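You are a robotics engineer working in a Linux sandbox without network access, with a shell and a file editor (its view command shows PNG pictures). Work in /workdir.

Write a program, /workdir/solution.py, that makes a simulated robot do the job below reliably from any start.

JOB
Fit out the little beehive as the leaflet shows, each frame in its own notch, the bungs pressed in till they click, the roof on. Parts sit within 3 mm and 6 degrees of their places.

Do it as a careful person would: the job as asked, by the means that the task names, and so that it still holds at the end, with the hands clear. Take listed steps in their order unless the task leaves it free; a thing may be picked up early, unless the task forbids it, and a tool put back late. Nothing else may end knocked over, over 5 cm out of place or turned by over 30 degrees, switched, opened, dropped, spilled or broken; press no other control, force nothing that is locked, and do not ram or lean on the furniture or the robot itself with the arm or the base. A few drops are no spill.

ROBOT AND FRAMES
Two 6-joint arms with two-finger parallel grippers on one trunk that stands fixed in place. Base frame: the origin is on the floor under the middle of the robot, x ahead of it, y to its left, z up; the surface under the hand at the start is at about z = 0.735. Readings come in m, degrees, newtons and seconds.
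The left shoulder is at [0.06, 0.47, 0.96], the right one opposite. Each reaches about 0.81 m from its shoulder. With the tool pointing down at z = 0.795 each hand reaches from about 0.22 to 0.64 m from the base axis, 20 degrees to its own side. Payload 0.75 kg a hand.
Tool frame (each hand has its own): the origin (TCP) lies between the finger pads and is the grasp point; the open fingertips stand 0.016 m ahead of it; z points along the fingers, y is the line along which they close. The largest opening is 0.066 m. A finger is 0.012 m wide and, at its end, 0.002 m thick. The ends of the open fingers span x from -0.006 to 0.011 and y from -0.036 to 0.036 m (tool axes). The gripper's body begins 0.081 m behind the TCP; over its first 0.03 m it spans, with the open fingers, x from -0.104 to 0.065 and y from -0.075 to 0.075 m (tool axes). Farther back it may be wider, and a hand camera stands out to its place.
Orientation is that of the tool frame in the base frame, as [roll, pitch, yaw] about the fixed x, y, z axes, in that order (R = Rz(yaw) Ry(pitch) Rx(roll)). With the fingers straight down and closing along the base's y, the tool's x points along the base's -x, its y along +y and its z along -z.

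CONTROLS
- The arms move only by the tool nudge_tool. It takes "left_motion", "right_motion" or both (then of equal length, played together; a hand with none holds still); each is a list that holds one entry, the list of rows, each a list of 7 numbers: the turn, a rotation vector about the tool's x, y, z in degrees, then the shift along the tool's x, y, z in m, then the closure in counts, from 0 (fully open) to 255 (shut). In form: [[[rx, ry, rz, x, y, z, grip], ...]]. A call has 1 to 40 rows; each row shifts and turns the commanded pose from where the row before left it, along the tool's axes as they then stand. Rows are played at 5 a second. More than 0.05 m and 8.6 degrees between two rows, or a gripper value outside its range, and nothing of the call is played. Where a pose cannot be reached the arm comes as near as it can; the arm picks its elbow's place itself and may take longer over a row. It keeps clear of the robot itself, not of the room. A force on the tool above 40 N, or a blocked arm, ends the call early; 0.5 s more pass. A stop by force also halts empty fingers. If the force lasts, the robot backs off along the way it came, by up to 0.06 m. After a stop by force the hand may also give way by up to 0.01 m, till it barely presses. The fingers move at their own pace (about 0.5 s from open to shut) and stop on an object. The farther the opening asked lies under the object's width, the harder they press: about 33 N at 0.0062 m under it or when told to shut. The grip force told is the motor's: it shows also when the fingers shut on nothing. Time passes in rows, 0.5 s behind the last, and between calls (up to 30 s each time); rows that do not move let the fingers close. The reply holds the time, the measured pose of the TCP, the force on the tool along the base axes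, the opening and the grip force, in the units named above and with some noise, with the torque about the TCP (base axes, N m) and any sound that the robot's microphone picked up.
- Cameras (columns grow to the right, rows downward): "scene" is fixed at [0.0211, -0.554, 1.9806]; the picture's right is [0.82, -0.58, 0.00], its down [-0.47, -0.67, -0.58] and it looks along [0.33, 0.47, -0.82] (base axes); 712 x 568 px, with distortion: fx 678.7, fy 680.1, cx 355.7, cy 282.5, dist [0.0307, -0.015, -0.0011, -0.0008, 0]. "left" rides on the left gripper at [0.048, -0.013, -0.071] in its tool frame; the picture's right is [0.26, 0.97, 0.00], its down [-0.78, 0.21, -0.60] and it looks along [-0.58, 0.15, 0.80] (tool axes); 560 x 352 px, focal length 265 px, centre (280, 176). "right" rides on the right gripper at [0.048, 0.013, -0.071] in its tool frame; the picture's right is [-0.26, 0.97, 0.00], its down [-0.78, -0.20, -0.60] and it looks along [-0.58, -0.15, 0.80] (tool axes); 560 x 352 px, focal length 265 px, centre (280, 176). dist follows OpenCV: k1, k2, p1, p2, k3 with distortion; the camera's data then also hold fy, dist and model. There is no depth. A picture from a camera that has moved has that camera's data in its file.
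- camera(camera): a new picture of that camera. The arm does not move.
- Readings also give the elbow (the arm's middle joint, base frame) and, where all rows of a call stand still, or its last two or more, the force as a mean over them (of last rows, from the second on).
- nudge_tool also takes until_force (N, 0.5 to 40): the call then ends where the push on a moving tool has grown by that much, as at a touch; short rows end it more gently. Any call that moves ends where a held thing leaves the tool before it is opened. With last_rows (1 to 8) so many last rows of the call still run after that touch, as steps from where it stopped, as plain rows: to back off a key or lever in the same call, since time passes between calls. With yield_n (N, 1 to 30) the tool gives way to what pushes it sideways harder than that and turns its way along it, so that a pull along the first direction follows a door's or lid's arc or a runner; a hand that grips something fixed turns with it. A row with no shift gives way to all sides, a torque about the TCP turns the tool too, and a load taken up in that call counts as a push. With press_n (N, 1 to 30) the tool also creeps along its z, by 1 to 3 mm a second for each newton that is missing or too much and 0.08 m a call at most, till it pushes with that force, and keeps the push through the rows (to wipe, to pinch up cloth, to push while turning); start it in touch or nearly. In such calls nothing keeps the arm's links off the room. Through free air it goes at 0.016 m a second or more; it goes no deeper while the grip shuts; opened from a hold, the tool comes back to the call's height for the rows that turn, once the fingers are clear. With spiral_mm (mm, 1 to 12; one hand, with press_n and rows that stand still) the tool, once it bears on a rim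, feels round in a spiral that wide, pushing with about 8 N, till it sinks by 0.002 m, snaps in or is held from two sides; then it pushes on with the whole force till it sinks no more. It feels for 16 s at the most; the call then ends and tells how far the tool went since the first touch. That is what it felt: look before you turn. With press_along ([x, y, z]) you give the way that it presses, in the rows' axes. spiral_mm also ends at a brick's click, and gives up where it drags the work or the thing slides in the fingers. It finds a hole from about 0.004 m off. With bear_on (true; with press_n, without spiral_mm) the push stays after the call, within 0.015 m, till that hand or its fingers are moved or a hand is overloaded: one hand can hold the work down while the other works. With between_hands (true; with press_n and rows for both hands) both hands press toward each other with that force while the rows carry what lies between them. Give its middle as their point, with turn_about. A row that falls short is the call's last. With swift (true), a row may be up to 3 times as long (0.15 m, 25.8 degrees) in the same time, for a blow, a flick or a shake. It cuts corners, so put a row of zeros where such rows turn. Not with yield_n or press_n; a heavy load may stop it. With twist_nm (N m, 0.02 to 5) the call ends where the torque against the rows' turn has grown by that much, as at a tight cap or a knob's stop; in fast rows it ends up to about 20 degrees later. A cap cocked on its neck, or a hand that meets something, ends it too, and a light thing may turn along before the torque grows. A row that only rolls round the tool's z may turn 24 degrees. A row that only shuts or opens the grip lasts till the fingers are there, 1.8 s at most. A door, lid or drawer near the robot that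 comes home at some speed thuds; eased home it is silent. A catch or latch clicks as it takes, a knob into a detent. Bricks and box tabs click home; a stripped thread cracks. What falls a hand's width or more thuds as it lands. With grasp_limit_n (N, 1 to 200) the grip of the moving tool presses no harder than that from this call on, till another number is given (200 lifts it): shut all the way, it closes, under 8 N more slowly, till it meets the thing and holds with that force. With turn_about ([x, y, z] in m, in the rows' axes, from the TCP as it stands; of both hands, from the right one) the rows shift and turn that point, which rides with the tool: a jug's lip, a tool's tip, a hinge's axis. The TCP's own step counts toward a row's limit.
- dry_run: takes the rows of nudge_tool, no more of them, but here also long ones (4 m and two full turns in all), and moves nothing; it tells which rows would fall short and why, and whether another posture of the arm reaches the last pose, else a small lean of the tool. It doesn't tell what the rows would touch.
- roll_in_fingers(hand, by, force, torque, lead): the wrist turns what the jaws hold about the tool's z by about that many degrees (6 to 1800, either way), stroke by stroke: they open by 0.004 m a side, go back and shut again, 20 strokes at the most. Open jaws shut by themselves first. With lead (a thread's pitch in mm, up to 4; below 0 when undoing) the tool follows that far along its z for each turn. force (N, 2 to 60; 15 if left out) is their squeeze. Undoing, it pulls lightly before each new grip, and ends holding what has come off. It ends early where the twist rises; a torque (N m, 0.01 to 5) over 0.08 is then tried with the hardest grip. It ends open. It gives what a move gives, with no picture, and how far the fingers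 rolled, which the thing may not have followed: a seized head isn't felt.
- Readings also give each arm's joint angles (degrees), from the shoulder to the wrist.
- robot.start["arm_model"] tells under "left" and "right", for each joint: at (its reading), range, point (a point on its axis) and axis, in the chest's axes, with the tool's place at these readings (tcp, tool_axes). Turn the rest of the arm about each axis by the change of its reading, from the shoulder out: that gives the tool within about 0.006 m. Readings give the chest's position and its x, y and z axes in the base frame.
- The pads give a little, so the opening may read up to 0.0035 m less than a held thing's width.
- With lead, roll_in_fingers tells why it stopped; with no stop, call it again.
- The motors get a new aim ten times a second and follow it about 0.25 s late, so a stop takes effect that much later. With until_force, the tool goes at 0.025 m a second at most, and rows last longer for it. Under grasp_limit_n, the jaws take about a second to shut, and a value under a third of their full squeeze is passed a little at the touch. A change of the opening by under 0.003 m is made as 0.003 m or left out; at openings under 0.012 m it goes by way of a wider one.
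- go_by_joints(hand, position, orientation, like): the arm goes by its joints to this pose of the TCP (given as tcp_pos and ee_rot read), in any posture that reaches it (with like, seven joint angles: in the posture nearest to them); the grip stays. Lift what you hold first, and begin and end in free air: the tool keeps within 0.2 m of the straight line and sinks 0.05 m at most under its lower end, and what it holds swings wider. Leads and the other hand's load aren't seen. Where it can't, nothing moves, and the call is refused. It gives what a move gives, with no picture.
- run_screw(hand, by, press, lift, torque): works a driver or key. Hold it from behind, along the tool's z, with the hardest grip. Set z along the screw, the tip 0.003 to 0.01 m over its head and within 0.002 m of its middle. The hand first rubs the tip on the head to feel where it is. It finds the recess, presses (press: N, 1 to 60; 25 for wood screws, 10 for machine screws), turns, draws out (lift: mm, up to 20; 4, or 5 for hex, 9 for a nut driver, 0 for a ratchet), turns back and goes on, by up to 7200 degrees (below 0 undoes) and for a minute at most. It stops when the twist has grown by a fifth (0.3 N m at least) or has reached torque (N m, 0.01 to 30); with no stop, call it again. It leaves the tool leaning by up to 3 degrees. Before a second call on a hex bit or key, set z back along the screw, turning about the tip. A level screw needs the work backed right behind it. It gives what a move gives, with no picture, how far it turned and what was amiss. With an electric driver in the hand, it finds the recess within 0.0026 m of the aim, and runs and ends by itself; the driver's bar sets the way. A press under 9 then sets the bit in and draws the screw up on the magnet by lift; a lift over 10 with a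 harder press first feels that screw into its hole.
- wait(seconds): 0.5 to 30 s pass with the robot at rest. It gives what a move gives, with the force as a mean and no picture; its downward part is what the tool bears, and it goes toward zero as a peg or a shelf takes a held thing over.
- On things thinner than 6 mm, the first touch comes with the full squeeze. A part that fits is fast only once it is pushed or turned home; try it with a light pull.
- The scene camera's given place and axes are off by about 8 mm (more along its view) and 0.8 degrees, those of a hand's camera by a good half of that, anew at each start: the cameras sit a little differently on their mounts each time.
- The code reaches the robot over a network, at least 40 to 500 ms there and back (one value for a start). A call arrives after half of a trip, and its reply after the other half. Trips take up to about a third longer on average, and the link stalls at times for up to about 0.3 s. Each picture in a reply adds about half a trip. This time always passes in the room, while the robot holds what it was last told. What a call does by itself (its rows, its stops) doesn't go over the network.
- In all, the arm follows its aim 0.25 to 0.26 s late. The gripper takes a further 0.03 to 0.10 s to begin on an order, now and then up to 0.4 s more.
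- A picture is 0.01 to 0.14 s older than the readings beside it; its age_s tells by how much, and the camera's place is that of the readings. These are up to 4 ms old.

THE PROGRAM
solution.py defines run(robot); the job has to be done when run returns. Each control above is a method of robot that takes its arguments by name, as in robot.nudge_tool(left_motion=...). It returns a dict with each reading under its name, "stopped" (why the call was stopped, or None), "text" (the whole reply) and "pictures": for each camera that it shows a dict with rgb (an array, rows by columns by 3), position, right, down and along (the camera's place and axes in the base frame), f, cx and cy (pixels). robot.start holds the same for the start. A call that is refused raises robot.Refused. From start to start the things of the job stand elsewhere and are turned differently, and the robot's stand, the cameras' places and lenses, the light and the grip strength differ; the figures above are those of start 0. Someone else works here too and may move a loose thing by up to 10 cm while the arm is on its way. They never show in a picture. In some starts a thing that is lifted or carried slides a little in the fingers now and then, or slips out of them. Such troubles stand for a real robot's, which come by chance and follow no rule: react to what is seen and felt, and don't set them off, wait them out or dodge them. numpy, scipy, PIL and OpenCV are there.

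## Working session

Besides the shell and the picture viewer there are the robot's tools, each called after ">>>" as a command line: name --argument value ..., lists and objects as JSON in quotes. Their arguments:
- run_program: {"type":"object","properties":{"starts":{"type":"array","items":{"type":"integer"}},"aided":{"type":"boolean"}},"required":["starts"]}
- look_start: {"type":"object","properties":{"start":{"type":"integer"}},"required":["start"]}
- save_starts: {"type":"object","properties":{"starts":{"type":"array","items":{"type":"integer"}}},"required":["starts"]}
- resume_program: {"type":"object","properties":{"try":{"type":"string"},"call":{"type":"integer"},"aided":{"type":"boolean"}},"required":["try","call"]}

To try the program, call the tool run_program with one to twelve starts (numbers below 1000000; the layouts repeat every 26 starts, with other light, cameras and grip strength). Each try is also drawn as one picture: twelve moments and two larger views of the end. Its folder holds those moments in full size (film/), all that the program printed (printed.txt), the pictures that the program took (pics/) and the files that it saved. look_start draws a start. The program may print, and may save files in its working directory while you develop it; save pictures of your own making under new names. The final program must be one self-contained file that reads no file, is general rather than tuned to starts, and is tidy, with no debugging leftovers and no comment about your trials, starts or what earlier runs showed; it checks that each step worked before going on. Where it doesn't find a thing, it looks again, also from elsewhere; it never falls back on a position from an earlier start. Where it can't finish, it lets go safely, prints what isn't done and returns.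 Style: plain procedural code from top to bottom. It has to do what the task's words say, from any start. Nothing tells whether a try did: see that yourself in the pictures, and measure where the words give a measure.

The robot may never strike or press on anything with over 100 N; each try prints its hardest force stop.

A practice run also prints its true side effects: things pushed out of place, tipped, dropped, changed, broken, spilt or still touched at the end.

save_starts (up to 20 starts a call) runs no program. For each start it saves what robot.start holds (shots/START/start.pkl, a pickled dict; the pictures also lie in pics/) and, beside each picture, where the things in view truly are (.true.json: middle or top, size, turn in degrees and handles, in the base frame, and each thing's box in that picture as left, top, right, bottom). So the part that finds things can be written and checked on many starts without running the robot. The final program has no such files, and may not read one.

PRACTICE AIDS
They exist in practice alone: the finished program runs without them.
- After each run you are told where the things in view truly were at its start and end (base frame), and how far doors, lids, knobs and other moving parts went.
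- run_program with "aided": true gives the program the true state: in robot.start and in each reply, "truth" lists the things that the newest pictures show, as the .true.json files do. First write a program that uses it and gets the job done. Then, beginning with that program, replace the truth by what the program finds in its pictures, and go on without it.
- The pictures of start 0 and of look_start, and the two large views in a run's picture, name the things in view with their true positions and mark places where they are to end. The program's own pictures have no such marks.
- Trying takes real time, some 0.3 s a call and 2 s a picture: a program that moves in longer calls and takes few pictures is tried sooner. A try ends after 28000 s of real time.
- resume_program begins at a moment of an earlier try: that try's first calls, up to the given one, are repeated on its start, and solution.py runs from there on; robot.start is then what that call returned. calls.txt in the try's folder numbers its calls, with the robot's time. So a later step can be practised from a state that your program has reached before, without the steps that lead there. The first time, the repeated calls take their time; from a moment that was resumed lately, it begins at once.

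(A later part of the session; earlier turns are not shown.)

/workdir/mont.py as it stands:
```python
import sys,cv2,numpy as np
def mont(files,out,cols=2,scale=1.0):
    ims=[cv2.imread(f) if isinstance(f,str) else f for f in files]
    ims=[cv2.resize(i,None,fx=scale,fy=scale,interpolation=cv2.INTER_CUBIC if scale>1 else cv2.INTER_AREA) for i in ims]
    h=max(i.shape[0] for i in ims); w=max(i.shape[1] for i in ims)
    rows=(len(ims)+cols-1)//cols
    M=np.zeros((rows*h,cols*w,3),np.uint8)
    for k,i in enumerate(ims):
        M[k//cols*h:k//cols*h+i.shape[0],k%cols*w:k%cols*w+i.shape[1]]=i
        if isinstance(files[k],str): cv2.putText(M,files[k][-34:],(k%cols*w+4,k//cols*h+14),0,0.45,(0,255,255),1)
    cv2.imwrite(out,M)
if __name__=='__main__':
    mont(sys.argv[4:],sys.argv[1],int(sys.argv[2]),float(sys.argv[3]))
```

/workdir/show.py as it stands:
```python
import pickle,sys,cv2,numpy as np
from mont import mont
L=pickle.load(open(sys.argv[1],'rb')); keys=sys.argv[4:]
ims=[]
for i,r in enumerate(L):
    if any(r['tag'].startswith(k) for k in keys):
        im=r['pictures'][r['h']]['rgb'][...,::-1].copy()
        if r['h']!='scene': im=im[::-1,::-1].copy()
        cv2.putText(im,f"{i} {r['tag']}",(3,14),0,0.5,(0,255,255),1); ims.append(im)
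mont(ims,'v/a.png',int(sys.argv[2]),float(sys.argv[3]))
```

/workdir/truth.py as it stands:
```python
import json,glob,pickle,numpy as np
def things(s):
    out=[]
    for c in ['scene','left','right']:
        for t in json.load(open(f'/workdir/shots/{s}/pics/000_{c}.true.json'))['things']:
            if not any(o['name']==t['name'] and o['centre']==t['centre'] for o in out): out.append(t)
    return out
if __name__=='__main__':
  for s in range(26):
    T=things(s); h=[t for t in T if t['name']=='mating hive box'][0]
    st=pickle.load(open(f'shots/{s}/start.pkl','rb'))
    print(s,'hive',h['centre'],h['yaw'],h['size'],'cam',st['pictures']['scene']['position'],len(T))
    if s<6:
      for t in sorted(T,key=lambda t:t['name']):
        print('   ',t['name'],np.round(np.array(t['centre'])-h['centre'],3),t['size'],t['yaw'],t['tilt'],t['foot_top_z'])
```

View /workdir/start0/pics/000_scene.png

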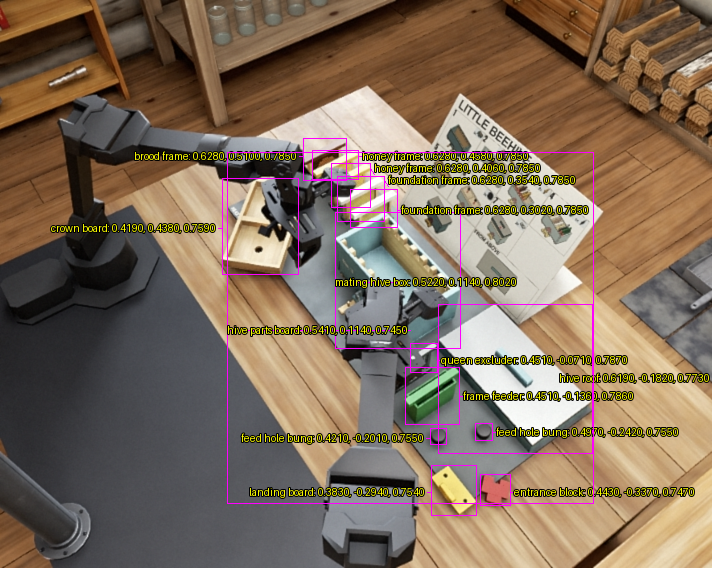

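```bash
cd /workdir; cat shots/0/pics/000_scene.true.json | head -c 1500; echo; python3 -c "
from truth import *
for s in range(26):
    T=things(s); h=[t for t in T if t['name']=='mating hive box'][0]
    o='%2d hive %.3f %.3f y%.0f|'%(s,h['centre'][0],h['centre'][1],h['yaw'])
    for n,k in [('crown','crown board'),('roof','hive roof'),('blk','entrance block'),('land','landing board'),('bung','feed hole bung'),('feed','frame feeder'),('exc','queen excluder')]:
        for t in T:
            if t['name']==k: o+=' %s %d,%d,%d y%d%s'%(n,t['centre'][0]*1000,t['centre'][1]*1000,t['centre'][2]*1000,t['yaw'],' t%d'%t['tilt'] if t['tilt']>2 else '')
    print(o)
"
```

```text
{"time_s": 0.0, "things": [{"name": "mating hive box", "centre": [0.522, 0.114, 0.802], "size": [0.254, 0.19, 0.117], "yaw": -90.0, "tilt": 0, "foot_top_z": [0.744, 0.861], "box": [335, 212, 460, 348]}, {"name": "honey frame", "centre": [0.628, 0.458, 0.785], "size": [0.018, 0.118, 0.082], "yaw": -90.0, "tilt": 0, "foot_top_z": [0.744, 0.826], "box": [312, 150, 358, 179]}, {"name": "foundation frame", "centre": [0.628, 0.302, 0.785], "size": [0.018, 0.118, 0.082], "yaw": -90.0, "tilt": 0, "foot_top_z": [0.744, 0.826], "box": [350, 189, 397, 227]}, {"name": "brood frame", "centre": [0.628, 0.51, 0.785], "size": [0.018, 0.118, 0.082], "yaw": -90.0, "tilt": 0, "foot_top_z": [0.744, 0.826], "box": [303, 138, 346, 180]}, {"name": "foundation frame", "centre": [0.628, 0.354, 0.785], "size": [0.018, 0.118, 0.082], "yaw": -90.0, "tilt": 0, "foot_top_z": [0.744, 0.826], "box": [337, 176, 384, 221]}, {"name": "honey frame", "centre": [0.628, 0.406, 0.785], "size": [0.018, 0.118, 0.082], "yaw": -90.0, "tilt": 0, "foot_top_z": [0.744, 0.826], "box": [331, 163, 370, 207]}, {"name": "queen excluder", "centre": [0.451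, -0.071, 0.787], "size": [0.01, 0.118, 0.087], "yaw": -90.0, "tilt": 0, "foot_top_z": [0.744, 0.831], "box": [410, 343, 437, 372]}, {"name": "frame feeder", "centre": [0.451, -0.136, 0.786], "size": [0.034, 0.118, 0.084], "yaw": -90.0, "tilt": 0, "foot_top_z": [0.744, 0.828], "box": [405, 367, 459, 424]}, {"name": "landing board", "centre": [0.383, -0.294, 0.754], "size": [0.0
 0 hive 0.522 0.114 y-90| crown 419,438,759 y44 roof 619,-182,773 y-90 blk 443,-337,747 y-48 t100 land 383,-294,754 y-90 bung 497,-242,755 y-135 bung 421,-201,755 y-90 feed 451,-136,786 y-90 exc 451,-71,787 y-90
 1 hive 0.526 0.065 y-90| crown 403,314,756 y-15 roof 673,-271,773 y2 blk 490,-320,766 y-90 land 420,-310,754 y-90 bung 485,-250,755 y-90 bung 425,-250,755 y-90 feed 455,-185,786 y-90 exc 455,-120,787 y-90
 2 hive 0.510 -0.002 y-91| crown 397,310,759 y-50 roof 604,-300,773 y-91 blk 470,-387,766 y-91 land 336,-392,751 y-173 t8 bung 320,-117,746 y165 bung 440,-322,755 y-113 feed 436,-252,786 y-91 exc 437,-187,787 y-91
 3 hive 0.526 -0.035 y-90| crown 467,260,759 y-90 roof 703,-379,773 y-6 blk 490,-420,766 y-90 land 420,-472,754 y135 bung 496,-362,755 y-2 bung 296,-459,746 y-33 feed 455,-285,786 y-90 exc 455,-220,787 y-90
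 4 hive 0.526 0.015 y-90| crown 459,414,756 y-101 roof 623,-282,773 y-90 blk 493,-389,766 y33 land 254,-394,745 y72 bung 483,-335,755 y-135 bung 425,-300,755 y-90 feed 455,-235,786 y-90 exc 455,-170,787 y-90
 5 hive 0.526 0.015 y-90| crown 435,357,759 y97 roof 617,-350,773 y90 blk 470,-430,763 y121 t17 land 311,-374,745 y106 bung 485,-300,755 y-90 bung 423,-333,755 y-172 feed 459,-245,786 y85 exc 455,-170,787 y-90
 6 hive 0.526 0.015 y-90| crown 415,335,756 y-26 roof 666,-373,772 y-88 t3 blk 350,-158,745 y159 t97 land 457,-417,754 y-85 bung 461,-209,755 y-62 bung 452,-306,755 y127 feed 316,-418,777 y-28 exc 455,-170,787 y-90
 7 hive 0.526 -0.035 y-90| crown 425,260,756 y-172 roof 708,-374,773 y-170 blk 294,-192,757 y-15 land 430,-490,752 y99 t9 bung 485,-350,755 y-90 bung 425,-350,755 y-90 feed 455,-285,786 y-90 exc 455,-220,787 y-90
 8 hive 0.526 0.015 y-90| crown 418,309,759 y108 roof 623,-282,773 y-90 blk 475,-464,741 y1 t90 land 351,-377,750 y-51 t8 bung 485,-300,755 y-90 bung 442,-345,755 y-84 feed 455,-235,786 y-90 exc 455,-170,787 y-90
 9 hive 0.517 0.006 y-90| crown 398,269,756 y-5 roof 613,-292,773 y-90 blk 479,-379,766 y-90 land 370,-424,754 y155 bung 474,-309,755 y-90 bung 414,-309,755 y-90 feed 445,-244,786 y-90 exc 445,-179,787 y-90
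10 hive 0.526 0.015 y-90| crown 416,273,756 y18 roof 623,-282,773 y-90 blk 502,-413,766 y-108 land 419,-314,754 y81 bung 503,-216,755 y-41 bung 387,-413,755 y-141 feed 229,-349,777 y-129 exc 455,-170,787 y-90
11 hive 0.526 0.015 y-90| crown 414,308,759 y63 roof 623,-282,773 y-90 blk 418,-143,766 y-10 land 433,-430,753 y-101 t11 bung 498,-314,755 y-55 bung 295,-408,746 y128 feed 433,-219,786 y-86 exc 455,-170,787 y-90
12 hive 0.526 0.015 y-90| crown 399,372,756 y-38 t3 roof 620,-363,773 y85 blk 478,-426,763 y90 t17 land 320,-396,745 y-36 bung 485,-300,755 y-90 bung 425,-300,755 y-90 feed 455,-235,786 y-90 exc 455,-170,787 y-90
13 hive 0.513 -0.062 y-91| crown 435,231,759 y97 roof 606,-360,773 y-91 blk 376,-204,766 y172 land 398,-509,753 y43 t11 bung 460,-401,755 y44 bung 408,-402,755 y-66 feed 439,-311,786 y-91 exc 439,-246,787 y-91
14 hive 0.526 0.065 y-90| crown 432,402,759 y59 roof 623,-232,773 y-90 blk 299,-27,757 y-168 land 428,-247,754 y-13 bung 476,-385,747 y104 t7 bung 320,-347,746 y45 feed 455,-185,786 y-90 exc 455,-120,787 y-90
15 hive 0.518 0.027 y-91| crown 474,316,759 y89 roof 600,-389,773 y-92 blk 478,-358,766 y-91 land 392,-420,753 y-66 t10 bung 474,-288,755 y-91 bung 407,-329,755 y62 feed 444,-223,786 y-91 exc 445,-158,787 y-91
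16 hive 0.526 0.015 y-90| crown 419,294,757 y-38 t3 roof 623,-282,773 y-90 blk 490,-370,766 y-90 land 420,-360,754 y-90 bung 485,-300,755 y-90 bung 360,-407,746 y166 feed 455,-235,786 y-90 exc 455,-170,787 y-90
17 hive 0.526 0.015 y-90| crown 416,310,756 y-1 roof 623,-282,773 y-90 blk 483,-395,766 y171 land 420,-360,754 y-90 bung 360,-104,749 y-105 t91 bung 300,-394,746 y129 feed 455,-235,786 y-90 exc 455,-170,787 y-90
18 hive 0.526 0.015 y-90| crown 425,340,759 y-60 roof 675,-358,773 y178 t3 blk 485,-354,766 y-168 land 391,-389,754 y137 bung 485,-300,755 y-90 bung 425,-300,755 y-90 feed 407,-236,786 y-73 exc 455,-170,787 y-90
19 hive 0.526 0.015 y-90| crown 418,289,759 y43 roof 646,-366,773 y-77 blk 292,-131,757 y-61 land 421,-330,754 y165 bung 496,-315,755 y-179 bung 333,-376,746 y136 feed 455,-235,786 y-90 exc 455,-170,787 y-90
20 hive 0.526 -0.035 y-90| crown 463,346,757 y95 roof 623,-332,773 y-90 blk 478,-482,763 y76 t17 land 407,-362,754 y-12 bung 297,-147,746 y-99 bung 321,-434,746 y21 feed 455,-285,786 y-90 exc 455,-220,787 y-90
21 hive 0.526 0.065 y-90| crown 402,386,756 y145 t3 roof 623,-232,773 y-90 blk 461,-369,766 y-28 land 376,-382,752 y-1 t23 bung 485,-250,755 y-90 bung 413,-294,755 y58 feed 455,-185,786 y-90 exc 455,-120,787 y-90
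22 hive 0.526 0.015 y-90| crown 416,314,759 y97 roof 623,-282,773 y-90 blk 483,-439,763 y82 t16 land 346,-408,745 y-89 bung 357,-134,746 y-177 bung 425,-300,755 y-90 feed 455,-235,786 y-90 exc 455,-170,787 y-90
23 hive 0.526 -0.085 y-90| crown 413,288,756 y35 roof 623,-382,773 y-90 blk 478,-401,766 y143 land 340,-528,745 y-80 bung 400,-211,755 y-81 bung 425,-400,755 y-90 feed 455,-335,786 y-90 exc 455,-270,787 y-90
24 hive 0.526 0.015 y-90| crown 441,403,757 y-103 roof 617,-331,773 y90 blk 500,-298,766 y113 land 408,-421,754 y-122 bung 359,-135,746 y-57 bung 420,-285,755 y-117 feed 455,-235,786 y-90 exc 455,-170,787 y-90
25 hive 0.526 0.015 y-90| crown 412,368,757 y-78 roof 684,-295,773 y-2 blk 474,-384,766 y75 land 311,-399,745 y176 bung 485,-300,755 y-90 bung 425,-300,755 y-90 feed 455,-235,786 y-90 exc 455,-170,787 y-90
```

```bash
cd /workdir; python3 -c "
import pickle
L=pickle.load(open('runs/011_start16/log.pkl','rb'))
print([(i,r['tag']) for i,r in enumerate(L)])
r=L[5]; print(r.keys()); print(r['pictures'][r['h']].keys())
st=pickle.load(open('shots/0/start.pkl','rb')); print(st.keys()); print(st['text'])
"; ls runs/012_start4 runs/012_start4/film; tail -5 runs/012_start4/calls.txt
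```

```text
[(0, 'block 180 40'), (1, 'block 225 40'), (2, 'block 270 40'), (3, 'block 180 85'), (4, 'block 150 60'), (5, 'landing 180 35'), (6, 'landing 225 45'), (7, 'landing 270 35'), (8, 'landing 180 88'), (9, 'landing 0 65'), (10, 'bung 225 50'), (11, 'bung 180 88'), (12, 'feeder 180 40'), (13, 'feeder 225 40'), (14, 'feeder 270 35'), (15, 'feeder 250 60'), (16, 'feeder 180 88'), (17, 'excl 180 40'), (18, 'excl 140 40'), (19, 'excl 110 60'), (20, 'excl 180 88'), (21, 'roof 180 50'), (22, 'roof 230 45'), (23, 'roof 180 80'), (24, 'roof 200 60'), (25, 'roof 260 45'), (26, 'front 180 25'), (27, 'front 180 50'), (28, 'front 220 30'), (29, 'front 200 75'), (30, 'front 180 35'), (31, 'top 180 50'), (32, 'top 230 50'), (33, 'top 200 75'), (34, 'top 260 60'), (35, 'top 200 70'), (36, 'grip 0'), (37, 'grip 0'), (38, 'grip 64'), (39, 'grip 64'), (40, 'grip 128'), (41, 'grip 128'), (42, 'grip 192'), (43, 'grip 192'), (44, 'grip 255'), (45, 'grip 255'), (46, 'brood 90 35'), (47, 'brood 135 35'), (48, 'brood 180 35'), (49, 'brood 120 60'), (50, 'brood 180 80'), (51, 'found 220 35'), (52, 'found 180 50'), (53, 'found 230 60'), (54, 'found 180 80'), (55, 'crown 180 88'), (56, 'crown 180 50'), (57, 'crown 120 45'), (58, 'crown 230 45'), (59, 'crown 180 80'), (60, 'front 140 30'), (61, 'front 160 75'), (62, 'top 180 50'), (63, 'top 130 50'), (64, 'top 160 75'), (65, 'top 100 60'), (66, 'top 160 70'), (67, 'self'), (68, 'self'), (69, 'self'), (70, 'self')]
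dict_keys(['stopped', 'text', 't', 'left_tcp_pos', 'left_ee_rot', 'left_wrist_force', 'left_mean force', 'left_torque', 'left_grip_width', 'left_grip_force', 'left_joint angles', 'left_elbow', 'right_tcp_pos', 'right_ee_rot', 'right_wrist_force', 'right_mean force', 'right_torque', 'right_grip_width', 'right_grip_force', 'right_joint angles', 'right_elbow', 'chest position', 'chest axes', 'pictures', 'taken', 'tag', 'h'])
dict_keys(['position', 'right', 'down', 'along', 'f', 'cx', 'cy', 'age_s', 'rgb'])
dict_keys(['stopped', 'text', 't', 'left_tcp_pos', 'left_ee_rot', 'left_wrist_force', 'left_torque', 'left_grip_width', 'left_grip_force', 'left_joint angles', 'left_elbow', 'right_tcp_pos', 'right_ee_rot', 'right_wrist_force', 'right_torque', 'right_grip_width', 'right_grip_force', 'right_joint angles', 'right_elbow', 'chest position', 'chest axes', 'pictures', 'arm_model'])
t: 0.0
left_tcp_pos: [0.331, 0.127, 1.0485]
left_ee_rot: [179.3, -0.5, -180.0]
left_wrist_force: [0.4, 0.2, 1.2]
left_torque: [0.02, -0.01, 0.01]
left_grip_width: 0.0661
left_grip_force: 0.0
left_joint angles: [51.7, 16.1, 0.0, 70.8, 0.0, 94.0, 51.7]
left_elbow: [0.1471, 0.36, 1.2318]
right_tcp_pos: [0.3315, -0.1236, 0.9985]
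right_ee_rot: [-179.4, -0.5, -180.0]
right_wrist_force: [-0.4, -0.5, 0.4]
right_torque: [0.0, 0.01, 0.0]
right_grip_width: 0.0661
right_grip_force: 0.1
right_joint angles: [51.9, 17.0, 0.0, 78.9, 0.0, 84.9, 51.8]
right_elbow: [0.1492, -0.3561, 1.2289]
chest position: [0.0001, -0.0, 0.96]
chest axes: [[1.0, -0.0004, 0.0], [0.0004, 1.0, 0.0], [0.0, 0.0, 1.0]]
runs/012_start4:
calls.txt
film
film.png
log.pkl
pics
printed.txt
solution.py

runs/012_start4/film:
00_0s.png
01_27s.png
02_79s.png
03_106s.png
04_140s.png
05_184s.png
06_267s.png
07_341s.png
08_428s.png
09_537s.png
10_755s.png
11_839s.png
366 827.1 s nudge_tool
367 828.5 s wait
368 828.8 s camera
369 830.1 s nudge_tool
370 838.5 s nudge_tool
```

```bash
cd /workdir; ls v | head -50; ls runs/002_start1/pics | head -30; ls runs/004_start18/pics | head; ls runs/009_start2/pics | head
```

```text
a.png
b.png
fing.pkl
fing2.pkl
hiveT.pkl
hivefit.pkl
hivefit2.pkl
hivefit3.pkl
kin.pkl
kin2.pkl
left.png
parts.pkl
right.png
000_left.json
000_left.png
000_right.json
000_right.png
000_scene.json
000_scene.png
000_left.json
000_left.png
000_right.json
000_right.png
000_scene.json
000_scene.png
010_left.json
010_left.png
013_left.json
013_left.png
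000_left.json
000_left.png
000_right.json
000_right.png
000_scene.json
000_scene.png
```

```bash
cd /workdir; python3 show.py runs/011_start16/log.pkl 3 0.9 crown roof
```

```text
(no output)
```

View /workdir/v/a.png

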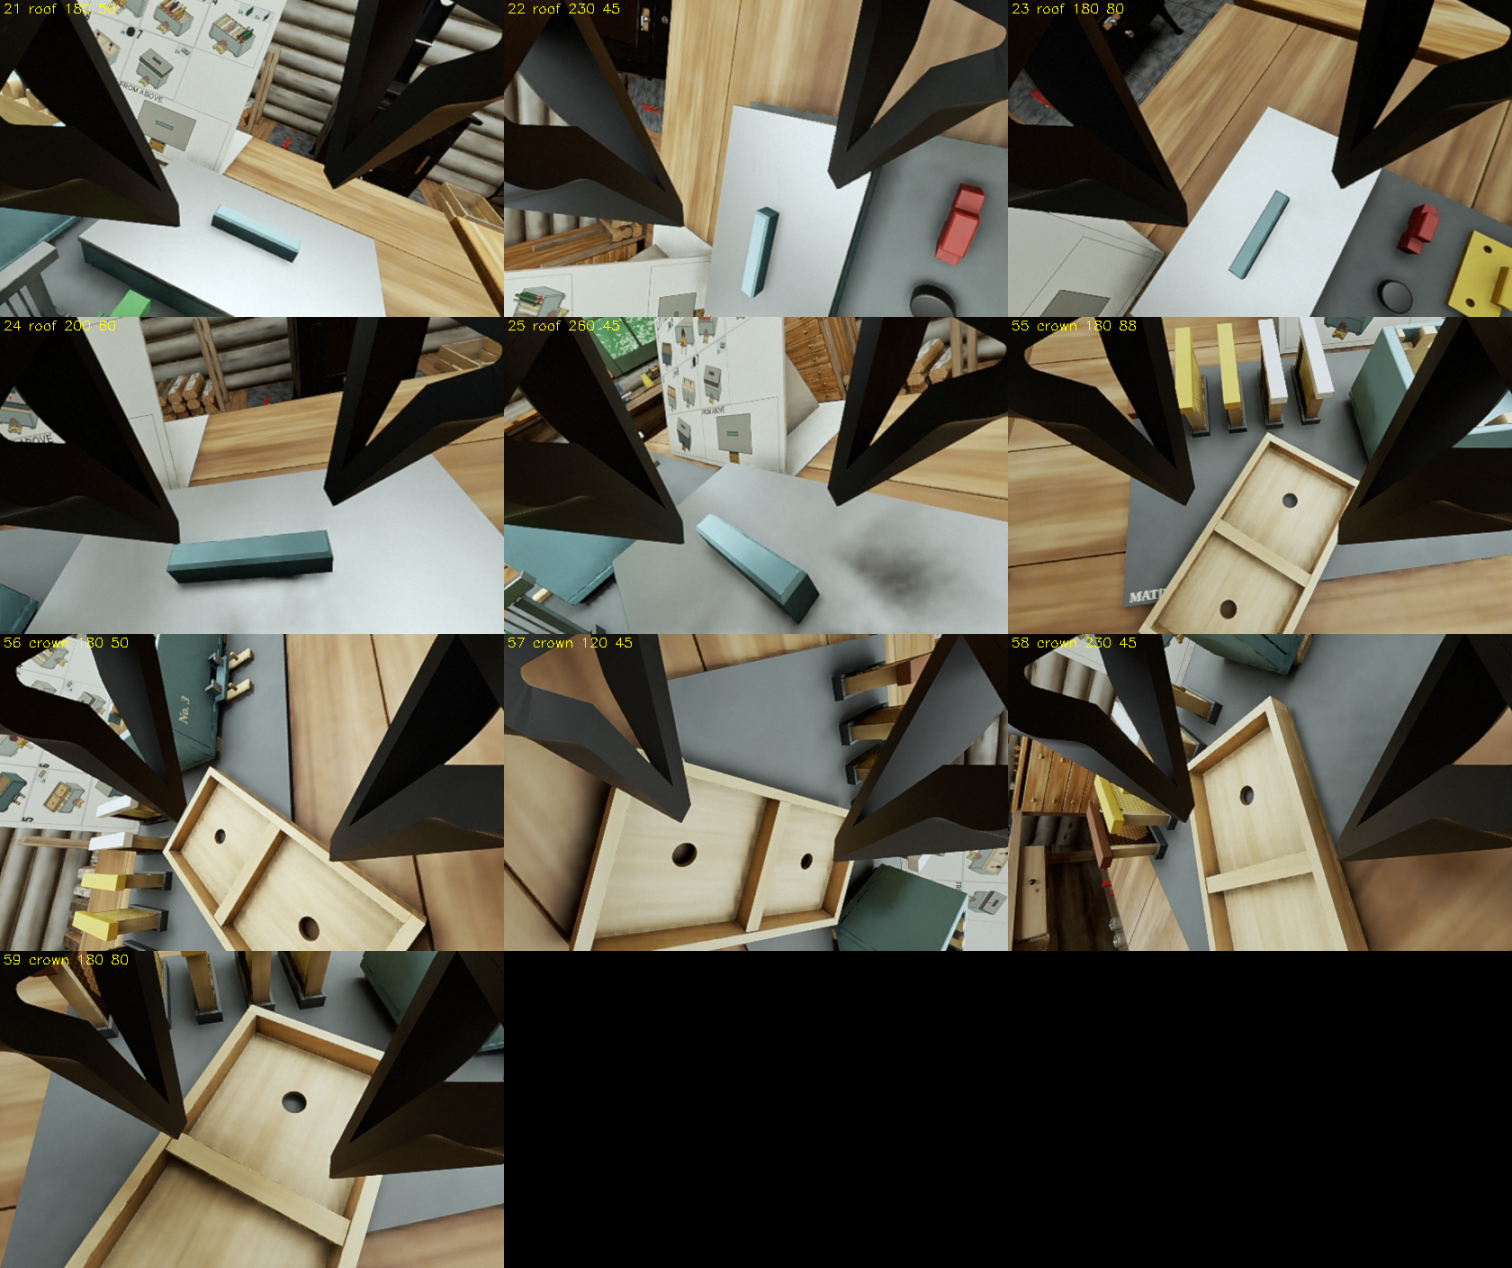

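```bash
cd /workdir; ls runs/004_start18/pics runs/005_start18/pics | head -60; python3 -c "
import json
for c in ['scene']:
    for t in json.load(open('shots/16/pics/000_scene.true.json'))['things']: print(t['name'],t['centre'],t['size'],t['yaw'],t.get('handles'))
print(json.load(open('shots/16/pics/000_scene.true.json')).keys())
"
```

```text
runs/004_start18/pics:
000_left.json
000_left.png
000_right.json
000_right.png
000_scene.json
000_scene.png
010_left.json
010_left.png
013_left.json
013_left.png

runs/005_start18/pics:
000_left.json
000_left.png
000_right.json
000_right.png
000_scene.json
000_scene.png
005_left.json
005_left.png
mating hive box [0.526, 0.015, 0.802] [0.254, 0.19, 0.117] -90.0 None
honey frame [0.633, 0.358, 0.785] [0.018, 0.118, 0.082] -90.0 None
foundation frame [0.633, 0.202, 0.785] [0.018, 0.118, 0.082] -90.0 None
brood frame [0.633, 0.41, 0.785] [0.018, 0.118, 0.082] -90.0 None
foundation frame [0.633, 0.254, 0.785] [0.018, 0.118, 0.082] -90.0 None
honey frame [0.633, 0.306, 0.785] [0.018, 0.118, 0.082] -90.0 None
queen excluder [0.455, -0.17, 0.787] [0.01, 0.118, 0.087] -90.0 None
frame feeder [0.455, -0.235, 0.786] [0.034, 0.118, 0.084] -90.0 None
landing board [0.42, -0.36, 0.754] [0.08, 0.039, 0.02] -90.0 None
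entrance block [0.49, -0.37, 0.766] [0.05, 0.012, 0.044] -90.0 None
crown board [0.419, 0.294, 0.757] [0.254, 0.132, 0.03] -38.0 None
hive roof [0.623, -0.282, 0.773] [0.274, 0.152, 0.059] -90.0 None
feed hole bung [0.485, -0.3, 0.755] [0.028, 0.028, 0.022] -90.0 None
feed hole bung [0.36, -0.407, 0.746] [0.028, 0.028, 0.022] 166.0 None
hive parts board [0.545, 0.015, 0.745] [0.88, 0.33, 0.021] -90.0 None
dict_keys(['time_s', 'things'])
```

```bash
cd /workdir; python3 -c "
import cv2,glob
from mont import mont
fs=['runs/004_start18/pics/010_left.png','runs/004_start18/pics/013_left.png','runs/005_start18/pics/005_left.png']+sorted(glob.glob('runs/00[678]_start*/pics/0[0-9][1-9]*_*.png'))[:3]
print(fs)
mont([cv2.imread(f)[::-1,::-1].copy() for f in fs],'v/a.png',2,1.4)
"; ls runs/00[6789]*/pics
```

```text
['runs/004_start18/pics/010_left.png', 'runs/004_start18/pics/013_left.png', 'runs/005_start18/pics/005_left.png', 'runs/006_start18/pics/005_left.png', 'runs/006_start18/pics/008_left.png', 'runs/006_start18/pics/012_left.png']
runs/006_start18/pics:
000_left.json
000_left.png
000_right.json
000_right.png
000_scene.json
000_scene.png
005_left.json
005_left.png
008_left.json
008_left.png
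012_left.json
012_left.png
015_left.json
015_left.png
019_left.json
019_left.png
022_left.json
022_left.png
026_left.json
026_left.png
032_right.json
032_right.png
035_right.json
035_right.png
039_right.json
039_right.png
042_right.json
042_right.png
046_right.json
046_right.png
049_right.json
049_right.png
053_right.json
053_right.png

runs/007_start18/pics:
000_left.json
000_left.png
000_right.json
000_right.png
000_scene.json
000_scene.png

runs/008_start18/pics:
000_left.json
000_left.png
000_right.json
000_right.png
000_scene.json
000_scene.png

runs/008_start3/pics:
000_left.json
000_left.png
000_right.json
000_right.png
000_scene.json
000_scene.png

runs/009_start1/pics:
000_left.json
000_left.png
000_right.json
000_right.png
000_scene.json
000_scene.png

runs/009_start16/pics:
000_left.json
000_left.png
000_right.json
000_right.png
000_scene.json
000_scene.png

runs/009_start2/pics:
000_left.json
000_left.png
000_right.json
000_right.png
000_scene.json
000_scene.png
```

View /workdir/v/a.png

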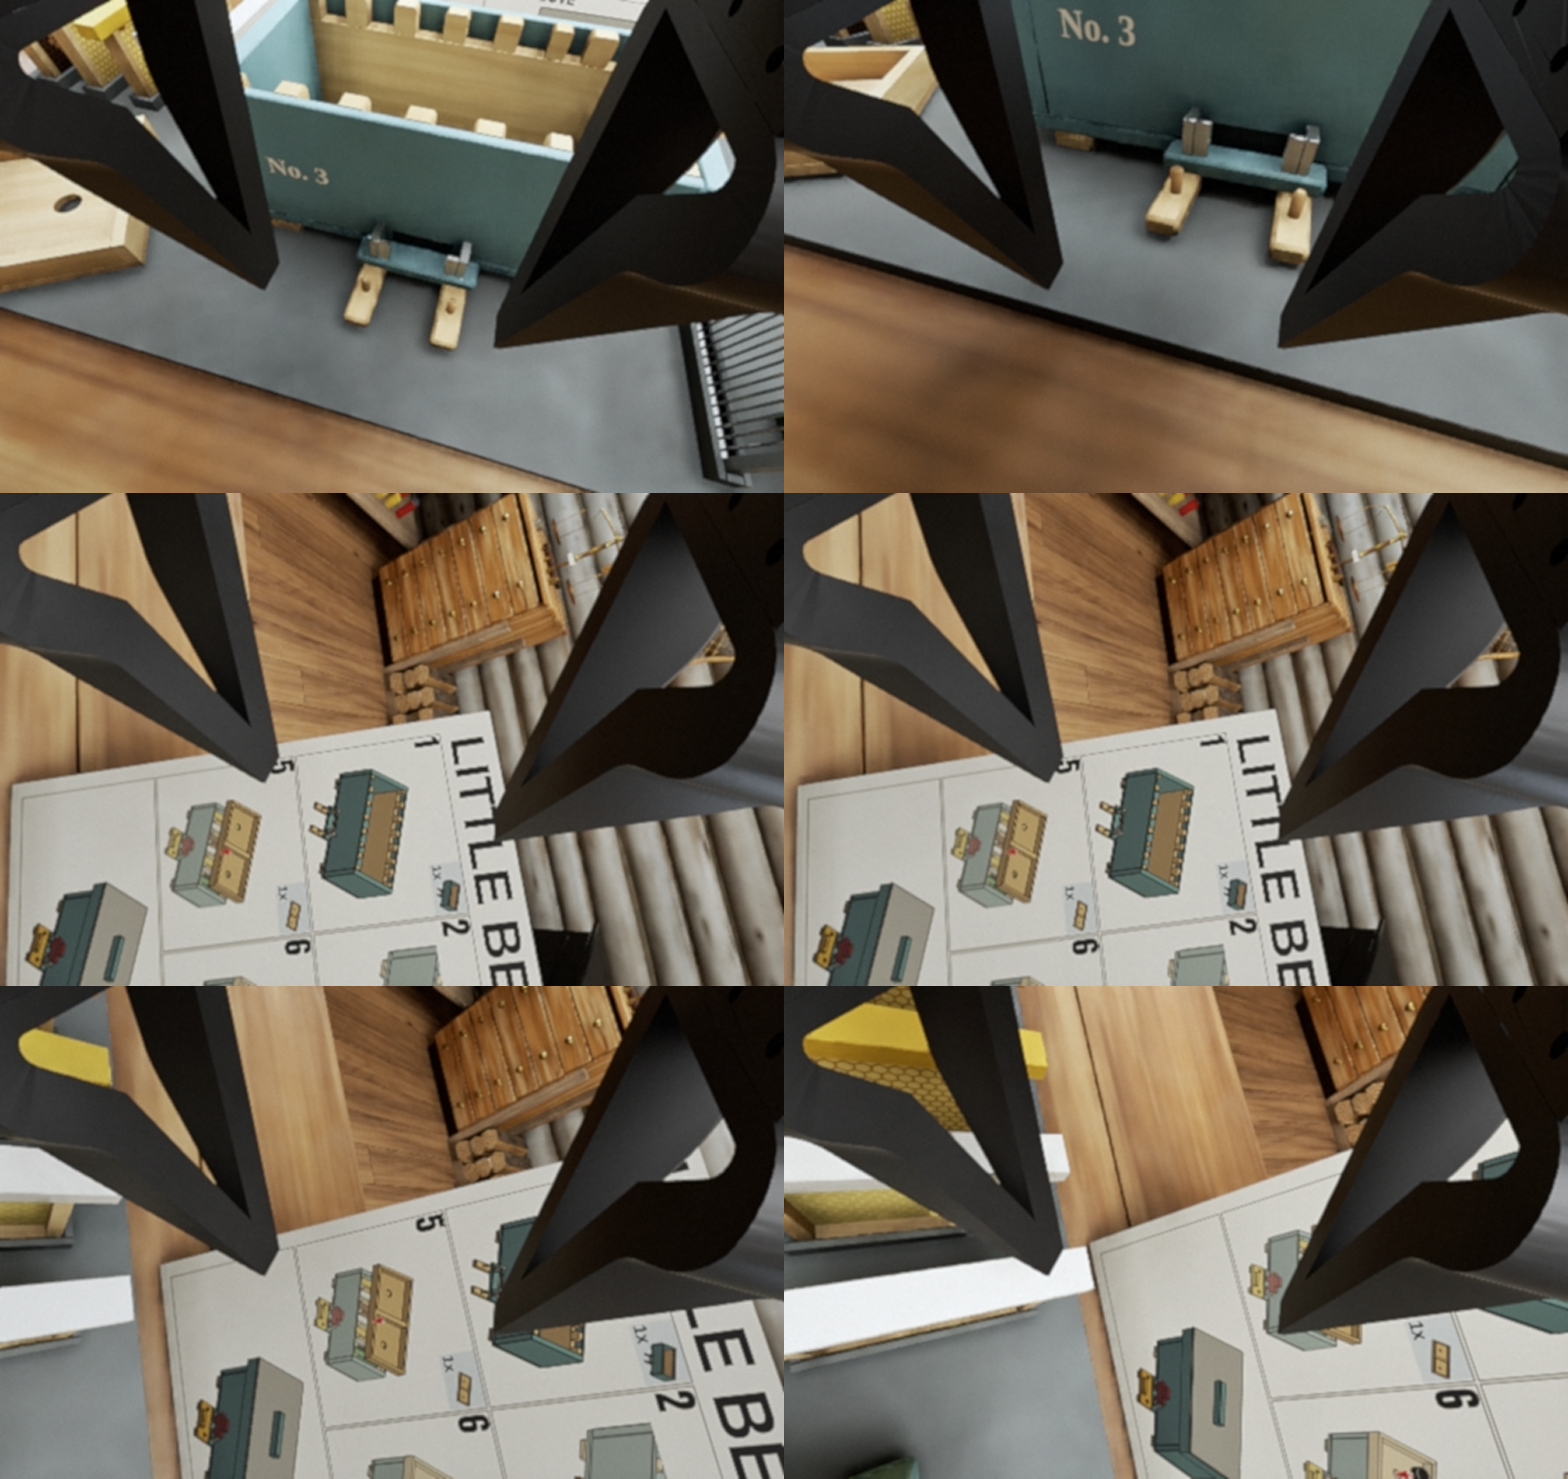

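```bash
cd /workdir; python3 show.py runs/011_start16/log.pkl 2 1.3 self; cat vis.py | sed -n '/def draw/,/^def /p'; cat bundle.py | head -70
```

```text
def draw(pic,items,scale=2,flip=True):
    im=cv2.resize((255*(pic['rgb'][...,::-1]/255.)**0.75).astype(np.uint8),None,fx=scale,fy=scale,interpolation=cv2.INTER_CUBIC)
    for k,(M,T) in enumerate(items):
        i=visible(pic,M,T,[it for m,it in enumerate(items) if m!=k],px=2.5)
        for u in (project(pic,apply(T,M['P'][i]))+0.5)*scale-0.5: cv2.circle(im,(int(u[0]*16),int(u[1]*16)),8,(255,0,255),-1,cv2.LINE_AA,4)
    return im[::-1,::-1].copy() if flip else im
CAMR={'left':np.array([[0.2561,0.9666,0.0],[-0.7752,0.2056,-0.5973],[-0.5775,0.1528,0.802]]).T,'right':np.array([[-0.2561,0.9666,0.0],[-0.7752,-0.2056,-0.5973],[-0.5775,-0.1528,0.802]]).T}
MOUNT={h:pose(Ro.from_matrix(CAMR[h]).as_matrix(),[0.0483,SG[h]*0.0128,-0.0706]) for h in SH}
from vis import *
def verts(sl): return np.vstack([s[1] for s in sl[0]]+list(sl[1]))/1000
def bundle(fn,par,free,views,poses,reaches=(8,6,4,3,3,2,2,2),psig=3.0,sel=None,verbose=True,gap=2.0):
    """fn(par,view)->(solids,loops); views: dict(pic,k,[arg],[others]); poses[k]=dict(T,T0,info)"""
    par=dict(par); p0=dict(par); keys=list(poses); n=len(free)+6*len(keys); at={k:len(free)+6*i for i,k in enumerate(keys)}
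    for reach in reaches:
        cache={}; rows=[]
        for v in views:
            a=v.get('arg')
            if a not in cache:
                sl=fn(par,a); M=build(*sl,gap=gap); V=verts(sl)
                cache[a]=(M,np.array([(verts(fn({**par,f:par[f]+0.01},a))-V)/0.01 for f in free]).reshape(len(free),len(V),3))
            M,dV=cache[a]; T=poses[v['k']]['T']; i=visible(v['pic'],M,T,v.get('others',()))
            if sel: i=i[sel(M,i,v)]
            v['M']=M; v['i']=i
            if len(i)<3: continue
            uv,nn,J=linearise(v['pic'],T,M['P'][i],M['D'][i]); off,w=match(v['pic'],uv,nn,reach)
            t=M['t'][i][None,:,None]; dP=dV[:,M['ij'][i,0]]*(1-t)+dV[:,M['ij'][i,1]]*t
            rows.append((v,np.c_[(dP*J[None,:,:3]).sum(2).T,J],np.r_[np.arange(len(free)),at[v['k']]+np.arange(6)],off,w))
        d=np.zeros(n)
        for it in range(5):
            A=np.zeros((n,n)); b=np.zeros(n)
            for j,f in enumerate(free): A[j,j]+=1/psig**2; b[j]-=(par[f]-p0[f])/psig**2
            for k in keys:
                s=slice(at[k],at[k]+6); P=poses[k]; A[s,s]+=P['info']; b[s]-=P['info']@unstep(inv(P['T0'])@P['T'])
            for v,J,ix,off,w0 in rows:
                r=off-J@d[ix]; sc=reach*(0.5 if it<2 else 0.3); w=w0/(1+(r/sc)**2)**2/max(1,reach/2)**2/2
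                A[np.ix_(ix,ix)]+=(J.T*w)@J; b[ix]+=(J.T*w)@off
                v['score']=(w0*np.exp(-0.5*(r/0.8)**2)).mean()
            d=np.linalg.solve(A,b)
        for j,f in enumerate(free): par[f]+=d[j]
        for k in keys: poses[k]['T']=poses[k]['T']@step(d[at[k]:at[k]+6])
    sd=np.sqrt(np.diag(np.linalg.inv(A)))
    if verbose:
        print(' '.join(f'{f}={par[f]:.2f}({sd[j]:.2f})' for j,f in enumerate(free)))
        print('scores',' '.join(f"{v.get('score',0):.2f}" for v in views[:30]))
    return par
def cam_info(T,sp,sr):
    """info on a step of the model's frame, for camera pose errors sp (m), sr (deg)"""
    R,p=T[:3,:3],T[:3,3]; S=np.array([[0,-p[2],p[1]],[p[2],0,-p[0]],[-p[1],p[0],0]]); Ad=np.block([[R,S@R],[np.zeros((3,3)),R]])
    return Ad.T@np.diag([sp**-2]*3+[np.radians(sr)**-2]*3)@Ad
def pnp(pic,P,uv,T0,sp=0.02,sr=5):
    from scipy.optimize import least_squares
    P=np.array(P)/1000; uv=np.array(uv,float)
    f=lambda d: np.r_[(project(pic,apply(step(d)@T0,P))-uv).ravel(),d[:3]/sp,d[3:]/np.radians(sr)]
    r=least_squares(f,np.zeros(6)); return step(r.x)@T0
```

View /workdir/v/a.png

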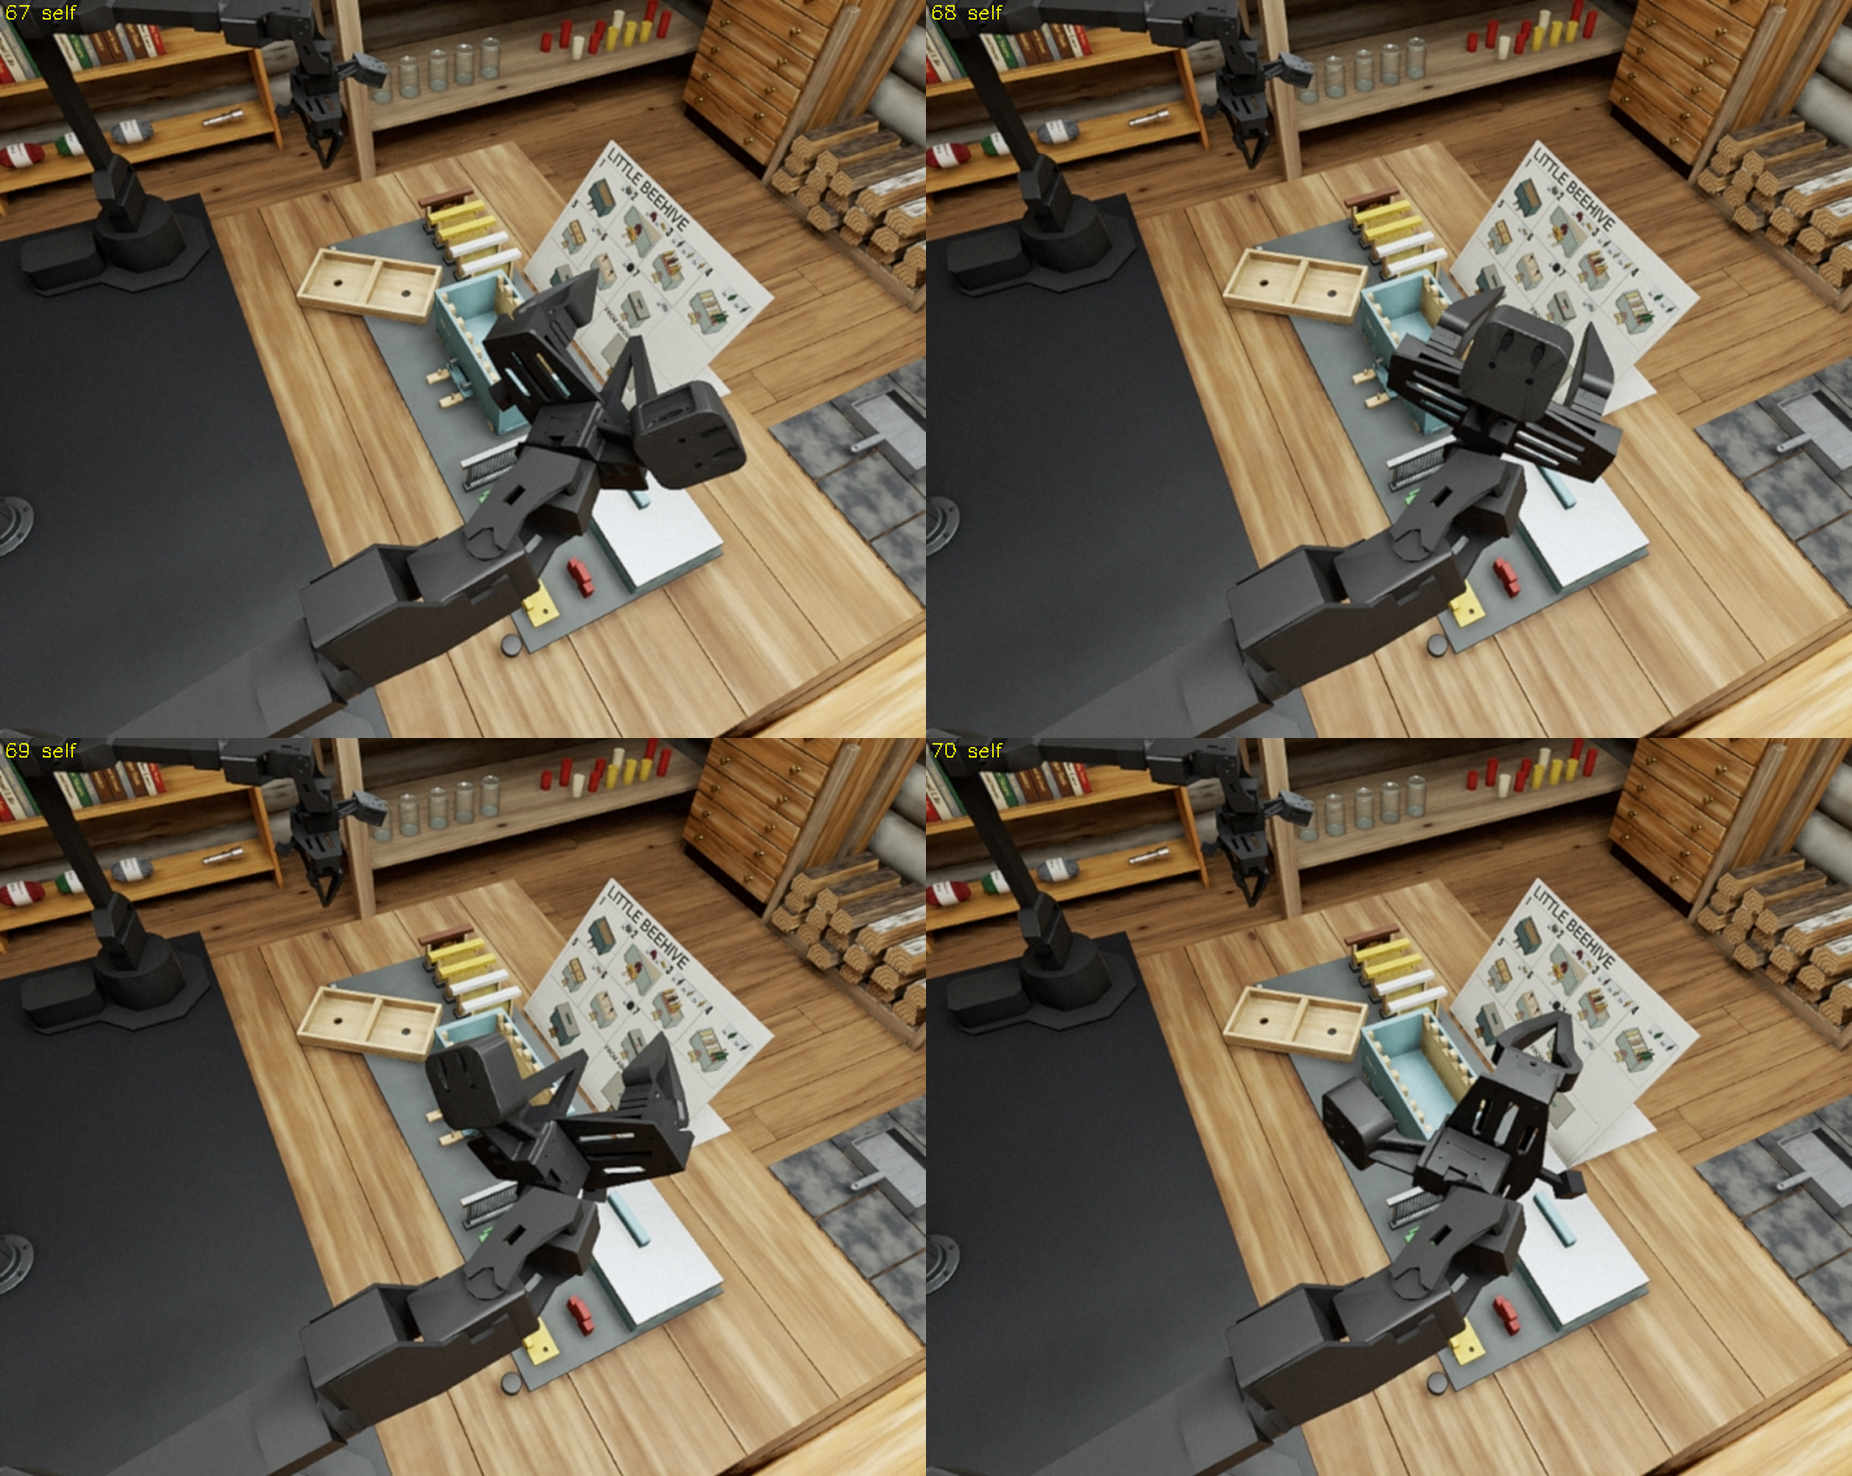

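```bash
cd /workdir; python3 -c "
import pickle,numpy as np
np.set_printoptions(precision=2,suppress=True,linewidth=200)
for s in range(26):
    st=pickle.load(open(f'shots/{s}/start.pkl','rb'))
    print(s,np.array(st['pictures']['scene']['position']),*[(np.array(st[h+'_tcp_pos']),np.delete(st[h+'_joint angles'],2).round().astype(int)) for h in ('left','right')])
" | sed 's/array//g' | cut -c1-200
python3 -c "
from mont import mont
mont(['shots/16/pics/000_scene.png','shots/1/pics/000_scene.png','shots/2/pics/000_scene.png','shots/3/pics/000_scene.png'],'v/a.png',2,1.0)"
```

```text
0 [ 0.02 -0.55  1.98] (([0.33, 0.13, 1.05]), ([52, 16, 71,  0, 94, 52])) (([ 0.33, -0.12,  1.  ]), ([52, 17, 79,  0, 85, 52]))
1 [0.05 1.13 1.81] (([0.33, 0.71, 0.99]), ([-41,   4,  99,   0,  80, -41])) (([ 0.32, -0.16,  1.06]), ([50, 10, 78,  0, 93, 50]))
2 [0.3  0.79 1.42] (([0.35, 0.08, 1.04]), ([54, 27, 55,  0, 99, 54])) (([ 0.32, -0.15,  1.06]), ([51, 11, 77,  0, 93, 51]))
3 [ 0.15 -0.65  1.65] (([0.37, 0.65, 1.04]), ([-30,   2,  90,   0,  90, -30])) (([ 0.36, -0.22,  1.03]), ([40,  6, 88,  0, 86, 40]))
4 [-0.39 -1.1   2.  ] (([0.36, 0.68, 0.99]), ([-35,   4, 100,   0,  79, -35])) (([ 0.36, -0.22,  1.03]), ([40,  7, 88,  0, 86, 40]))
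5 [-0.02  0.77  1.58] (([0.36, 0.68, 0.99]), ([-35,   4, 100,   0,  79, -35])) (([ 0.32, -0.16,  1.07]), ([50,  9, 77,  0, 95, 50]))
6 [ 0.04 -0.64  2.11] (([0.33, 0.71, 0.99]), ([-42,   4, 100,   0,  79, -42])) (([ 0.27, -0.1 ,  1.08]), ([60, 15, 66,  0, 99, 60]))
7 [ 0.21 -0.8   1.55] (([0.34, 0.09, 1.04]), ([53, 24, 60,  0, 96, 53])) (([ 0.34, -0.24,  1.06]), ([39,  2, 88,  0, 91, 39]))
8 [-0.04 -1.22  2.07] (([0.36, 0.68, 0.99]), ([-34,   4, 100,   0,  78, -34])) (([ 0.33, -0.25,  1.09]), ([38, -1, 86,  0, 96, 38]))
9 [0.01 0.73 1.67] (([0.36, 0.68, 1.07]), ([-34,   2,  86,   0,  94, -34])) (([ 0.41, -0.24,  1.  ]), ([33, 12, 85,  0, 83, 33]))
10 [0.03 0.77 1.63] (([0.35, 0.69, 0.99]), ([-36,   4, 100,   0,  79, -36])) (([ 0.4 , -0.47,  1.04]), ([ 0, -4, 99,  0, 85,  0]))
11 [-0.01  0.76  1.72] (([0.42, 0.76, 0.99]), ([-39,  22,  72,   0,  86, -39])) (([ 0.32, -0.15,  1.02]), ([51, 12, 83,  0, 87, 51]))
12 [ 0.25 -0.73  1.56] (([0.34, 0.11, 1.02]), ([52, 18, 72,  0, 90, 52])) (([ 0.37, -0.26,  1.05]), ([34,  4, 88,  0, 89, 34]))
13 [-0.37  0.78  1.88] (([0.37, 0.66, 1.01]), ([-31,   3,  96,   0,  83, -31])) (([ 0.36, -0.21,  1.02]), ([40,  7, 88,  0, 86, 40]))
14 [0.18 0.84 1.71] (([0.32, 0.72, 1.01]), ([-44,   3,  96,   0,  84, -44])) (([ 0.34, -0.11,  1.05]), ([52, 19, 67,  0, 95, 52]))
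15 [0.11 0.6  1.81] (([0.35, 0.69, 0.98]), ([-37,   4, 100,   0,  78, -37])) (([ 0.37, -0.19,  1.03]), ([42, 12, 80,  0, 89, 42]))
16 [ 0.2  -0.57  1.66] (([0.35, 0.68, 0.99]), ([-36,   3,  99,   0,  80, -36])) (([ 0.31, -0.17,  1.04]), ([50,  7, 84,  0, 89, 50]))
17 [0.07 0.62 1.79] (([0.35, 0.7 , 1.07]), ([-38,   3,  86,   0,  94, -38])) (([ 0.3 , -0.18,  1.12]), ([ 50,   5,  72,   0, 104,  50]))
18 [0.2  0.29 1.93] (([0.35, 0.68, 0.99]), ([-36,   4, 100,   0,  79, -36])) (([ 0.38, -0.26,  1.07]), ([33,  6, 80,  0, 95, 33]))
19 [ 0.23 -0.83  1.49] (([0.42, 0.77, 0.99]), ([-39,  22,  72,   0,  86, -40])) (([ 0.31, -0.17,  1.06]), ([50,  7, 81,  0, 92, 50]))
20 [0.15 0.75 1.45] (([0.28, 0.08, 1.07]), ([61, 18, 64,  0, 98, 61])) (([ 0.35, -0.24,  1.08]), ([39,  2, 84,  0, 94, 39]))
21 [ 0.11 -0.5   1.63] (([0.33, 0.14, 1.04]), ([51, 14, 77,  0, 91, 51])) (([ 0.31, -0.16,  1.06]), ([50,  8, 80,  0, 93, 50]))
22 [ 0.23 -0.57  1.66] (([0.34, 0.11, 1.  ]), ([53, 21, 74,  0, 87, 52])) (([ 0.35, -0.23,  1.02]), ([39,  3, 94,  0, 84, 39]))
23 [ 0.13 -1.16  1.69] (([0.38, 0.65, 0.99]), ([-29,   4, 100,   0,  79, -29])) (([ 0.36, -0.29,  1.11]), ([31, -2, 83,  0, 99, 31]))
24 [-0.35 -1.16  1.94] (([0.34, 0.7 , 1.04]), ([-40,   2,  92,   0,  88, -40])) (([ 0.36, -0.21,  1.03]), ([41,  8, 84,  0, 88, 41]))
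25 [ 0.1  -0.6   1.61] (([0.36, 0.68, 0.99]), ([-35,   4, 100,   0,  79, -35])) (([ 0.34, -0.25,  1.07]), ([39,  0, 88,  0, 92, 39]))
```

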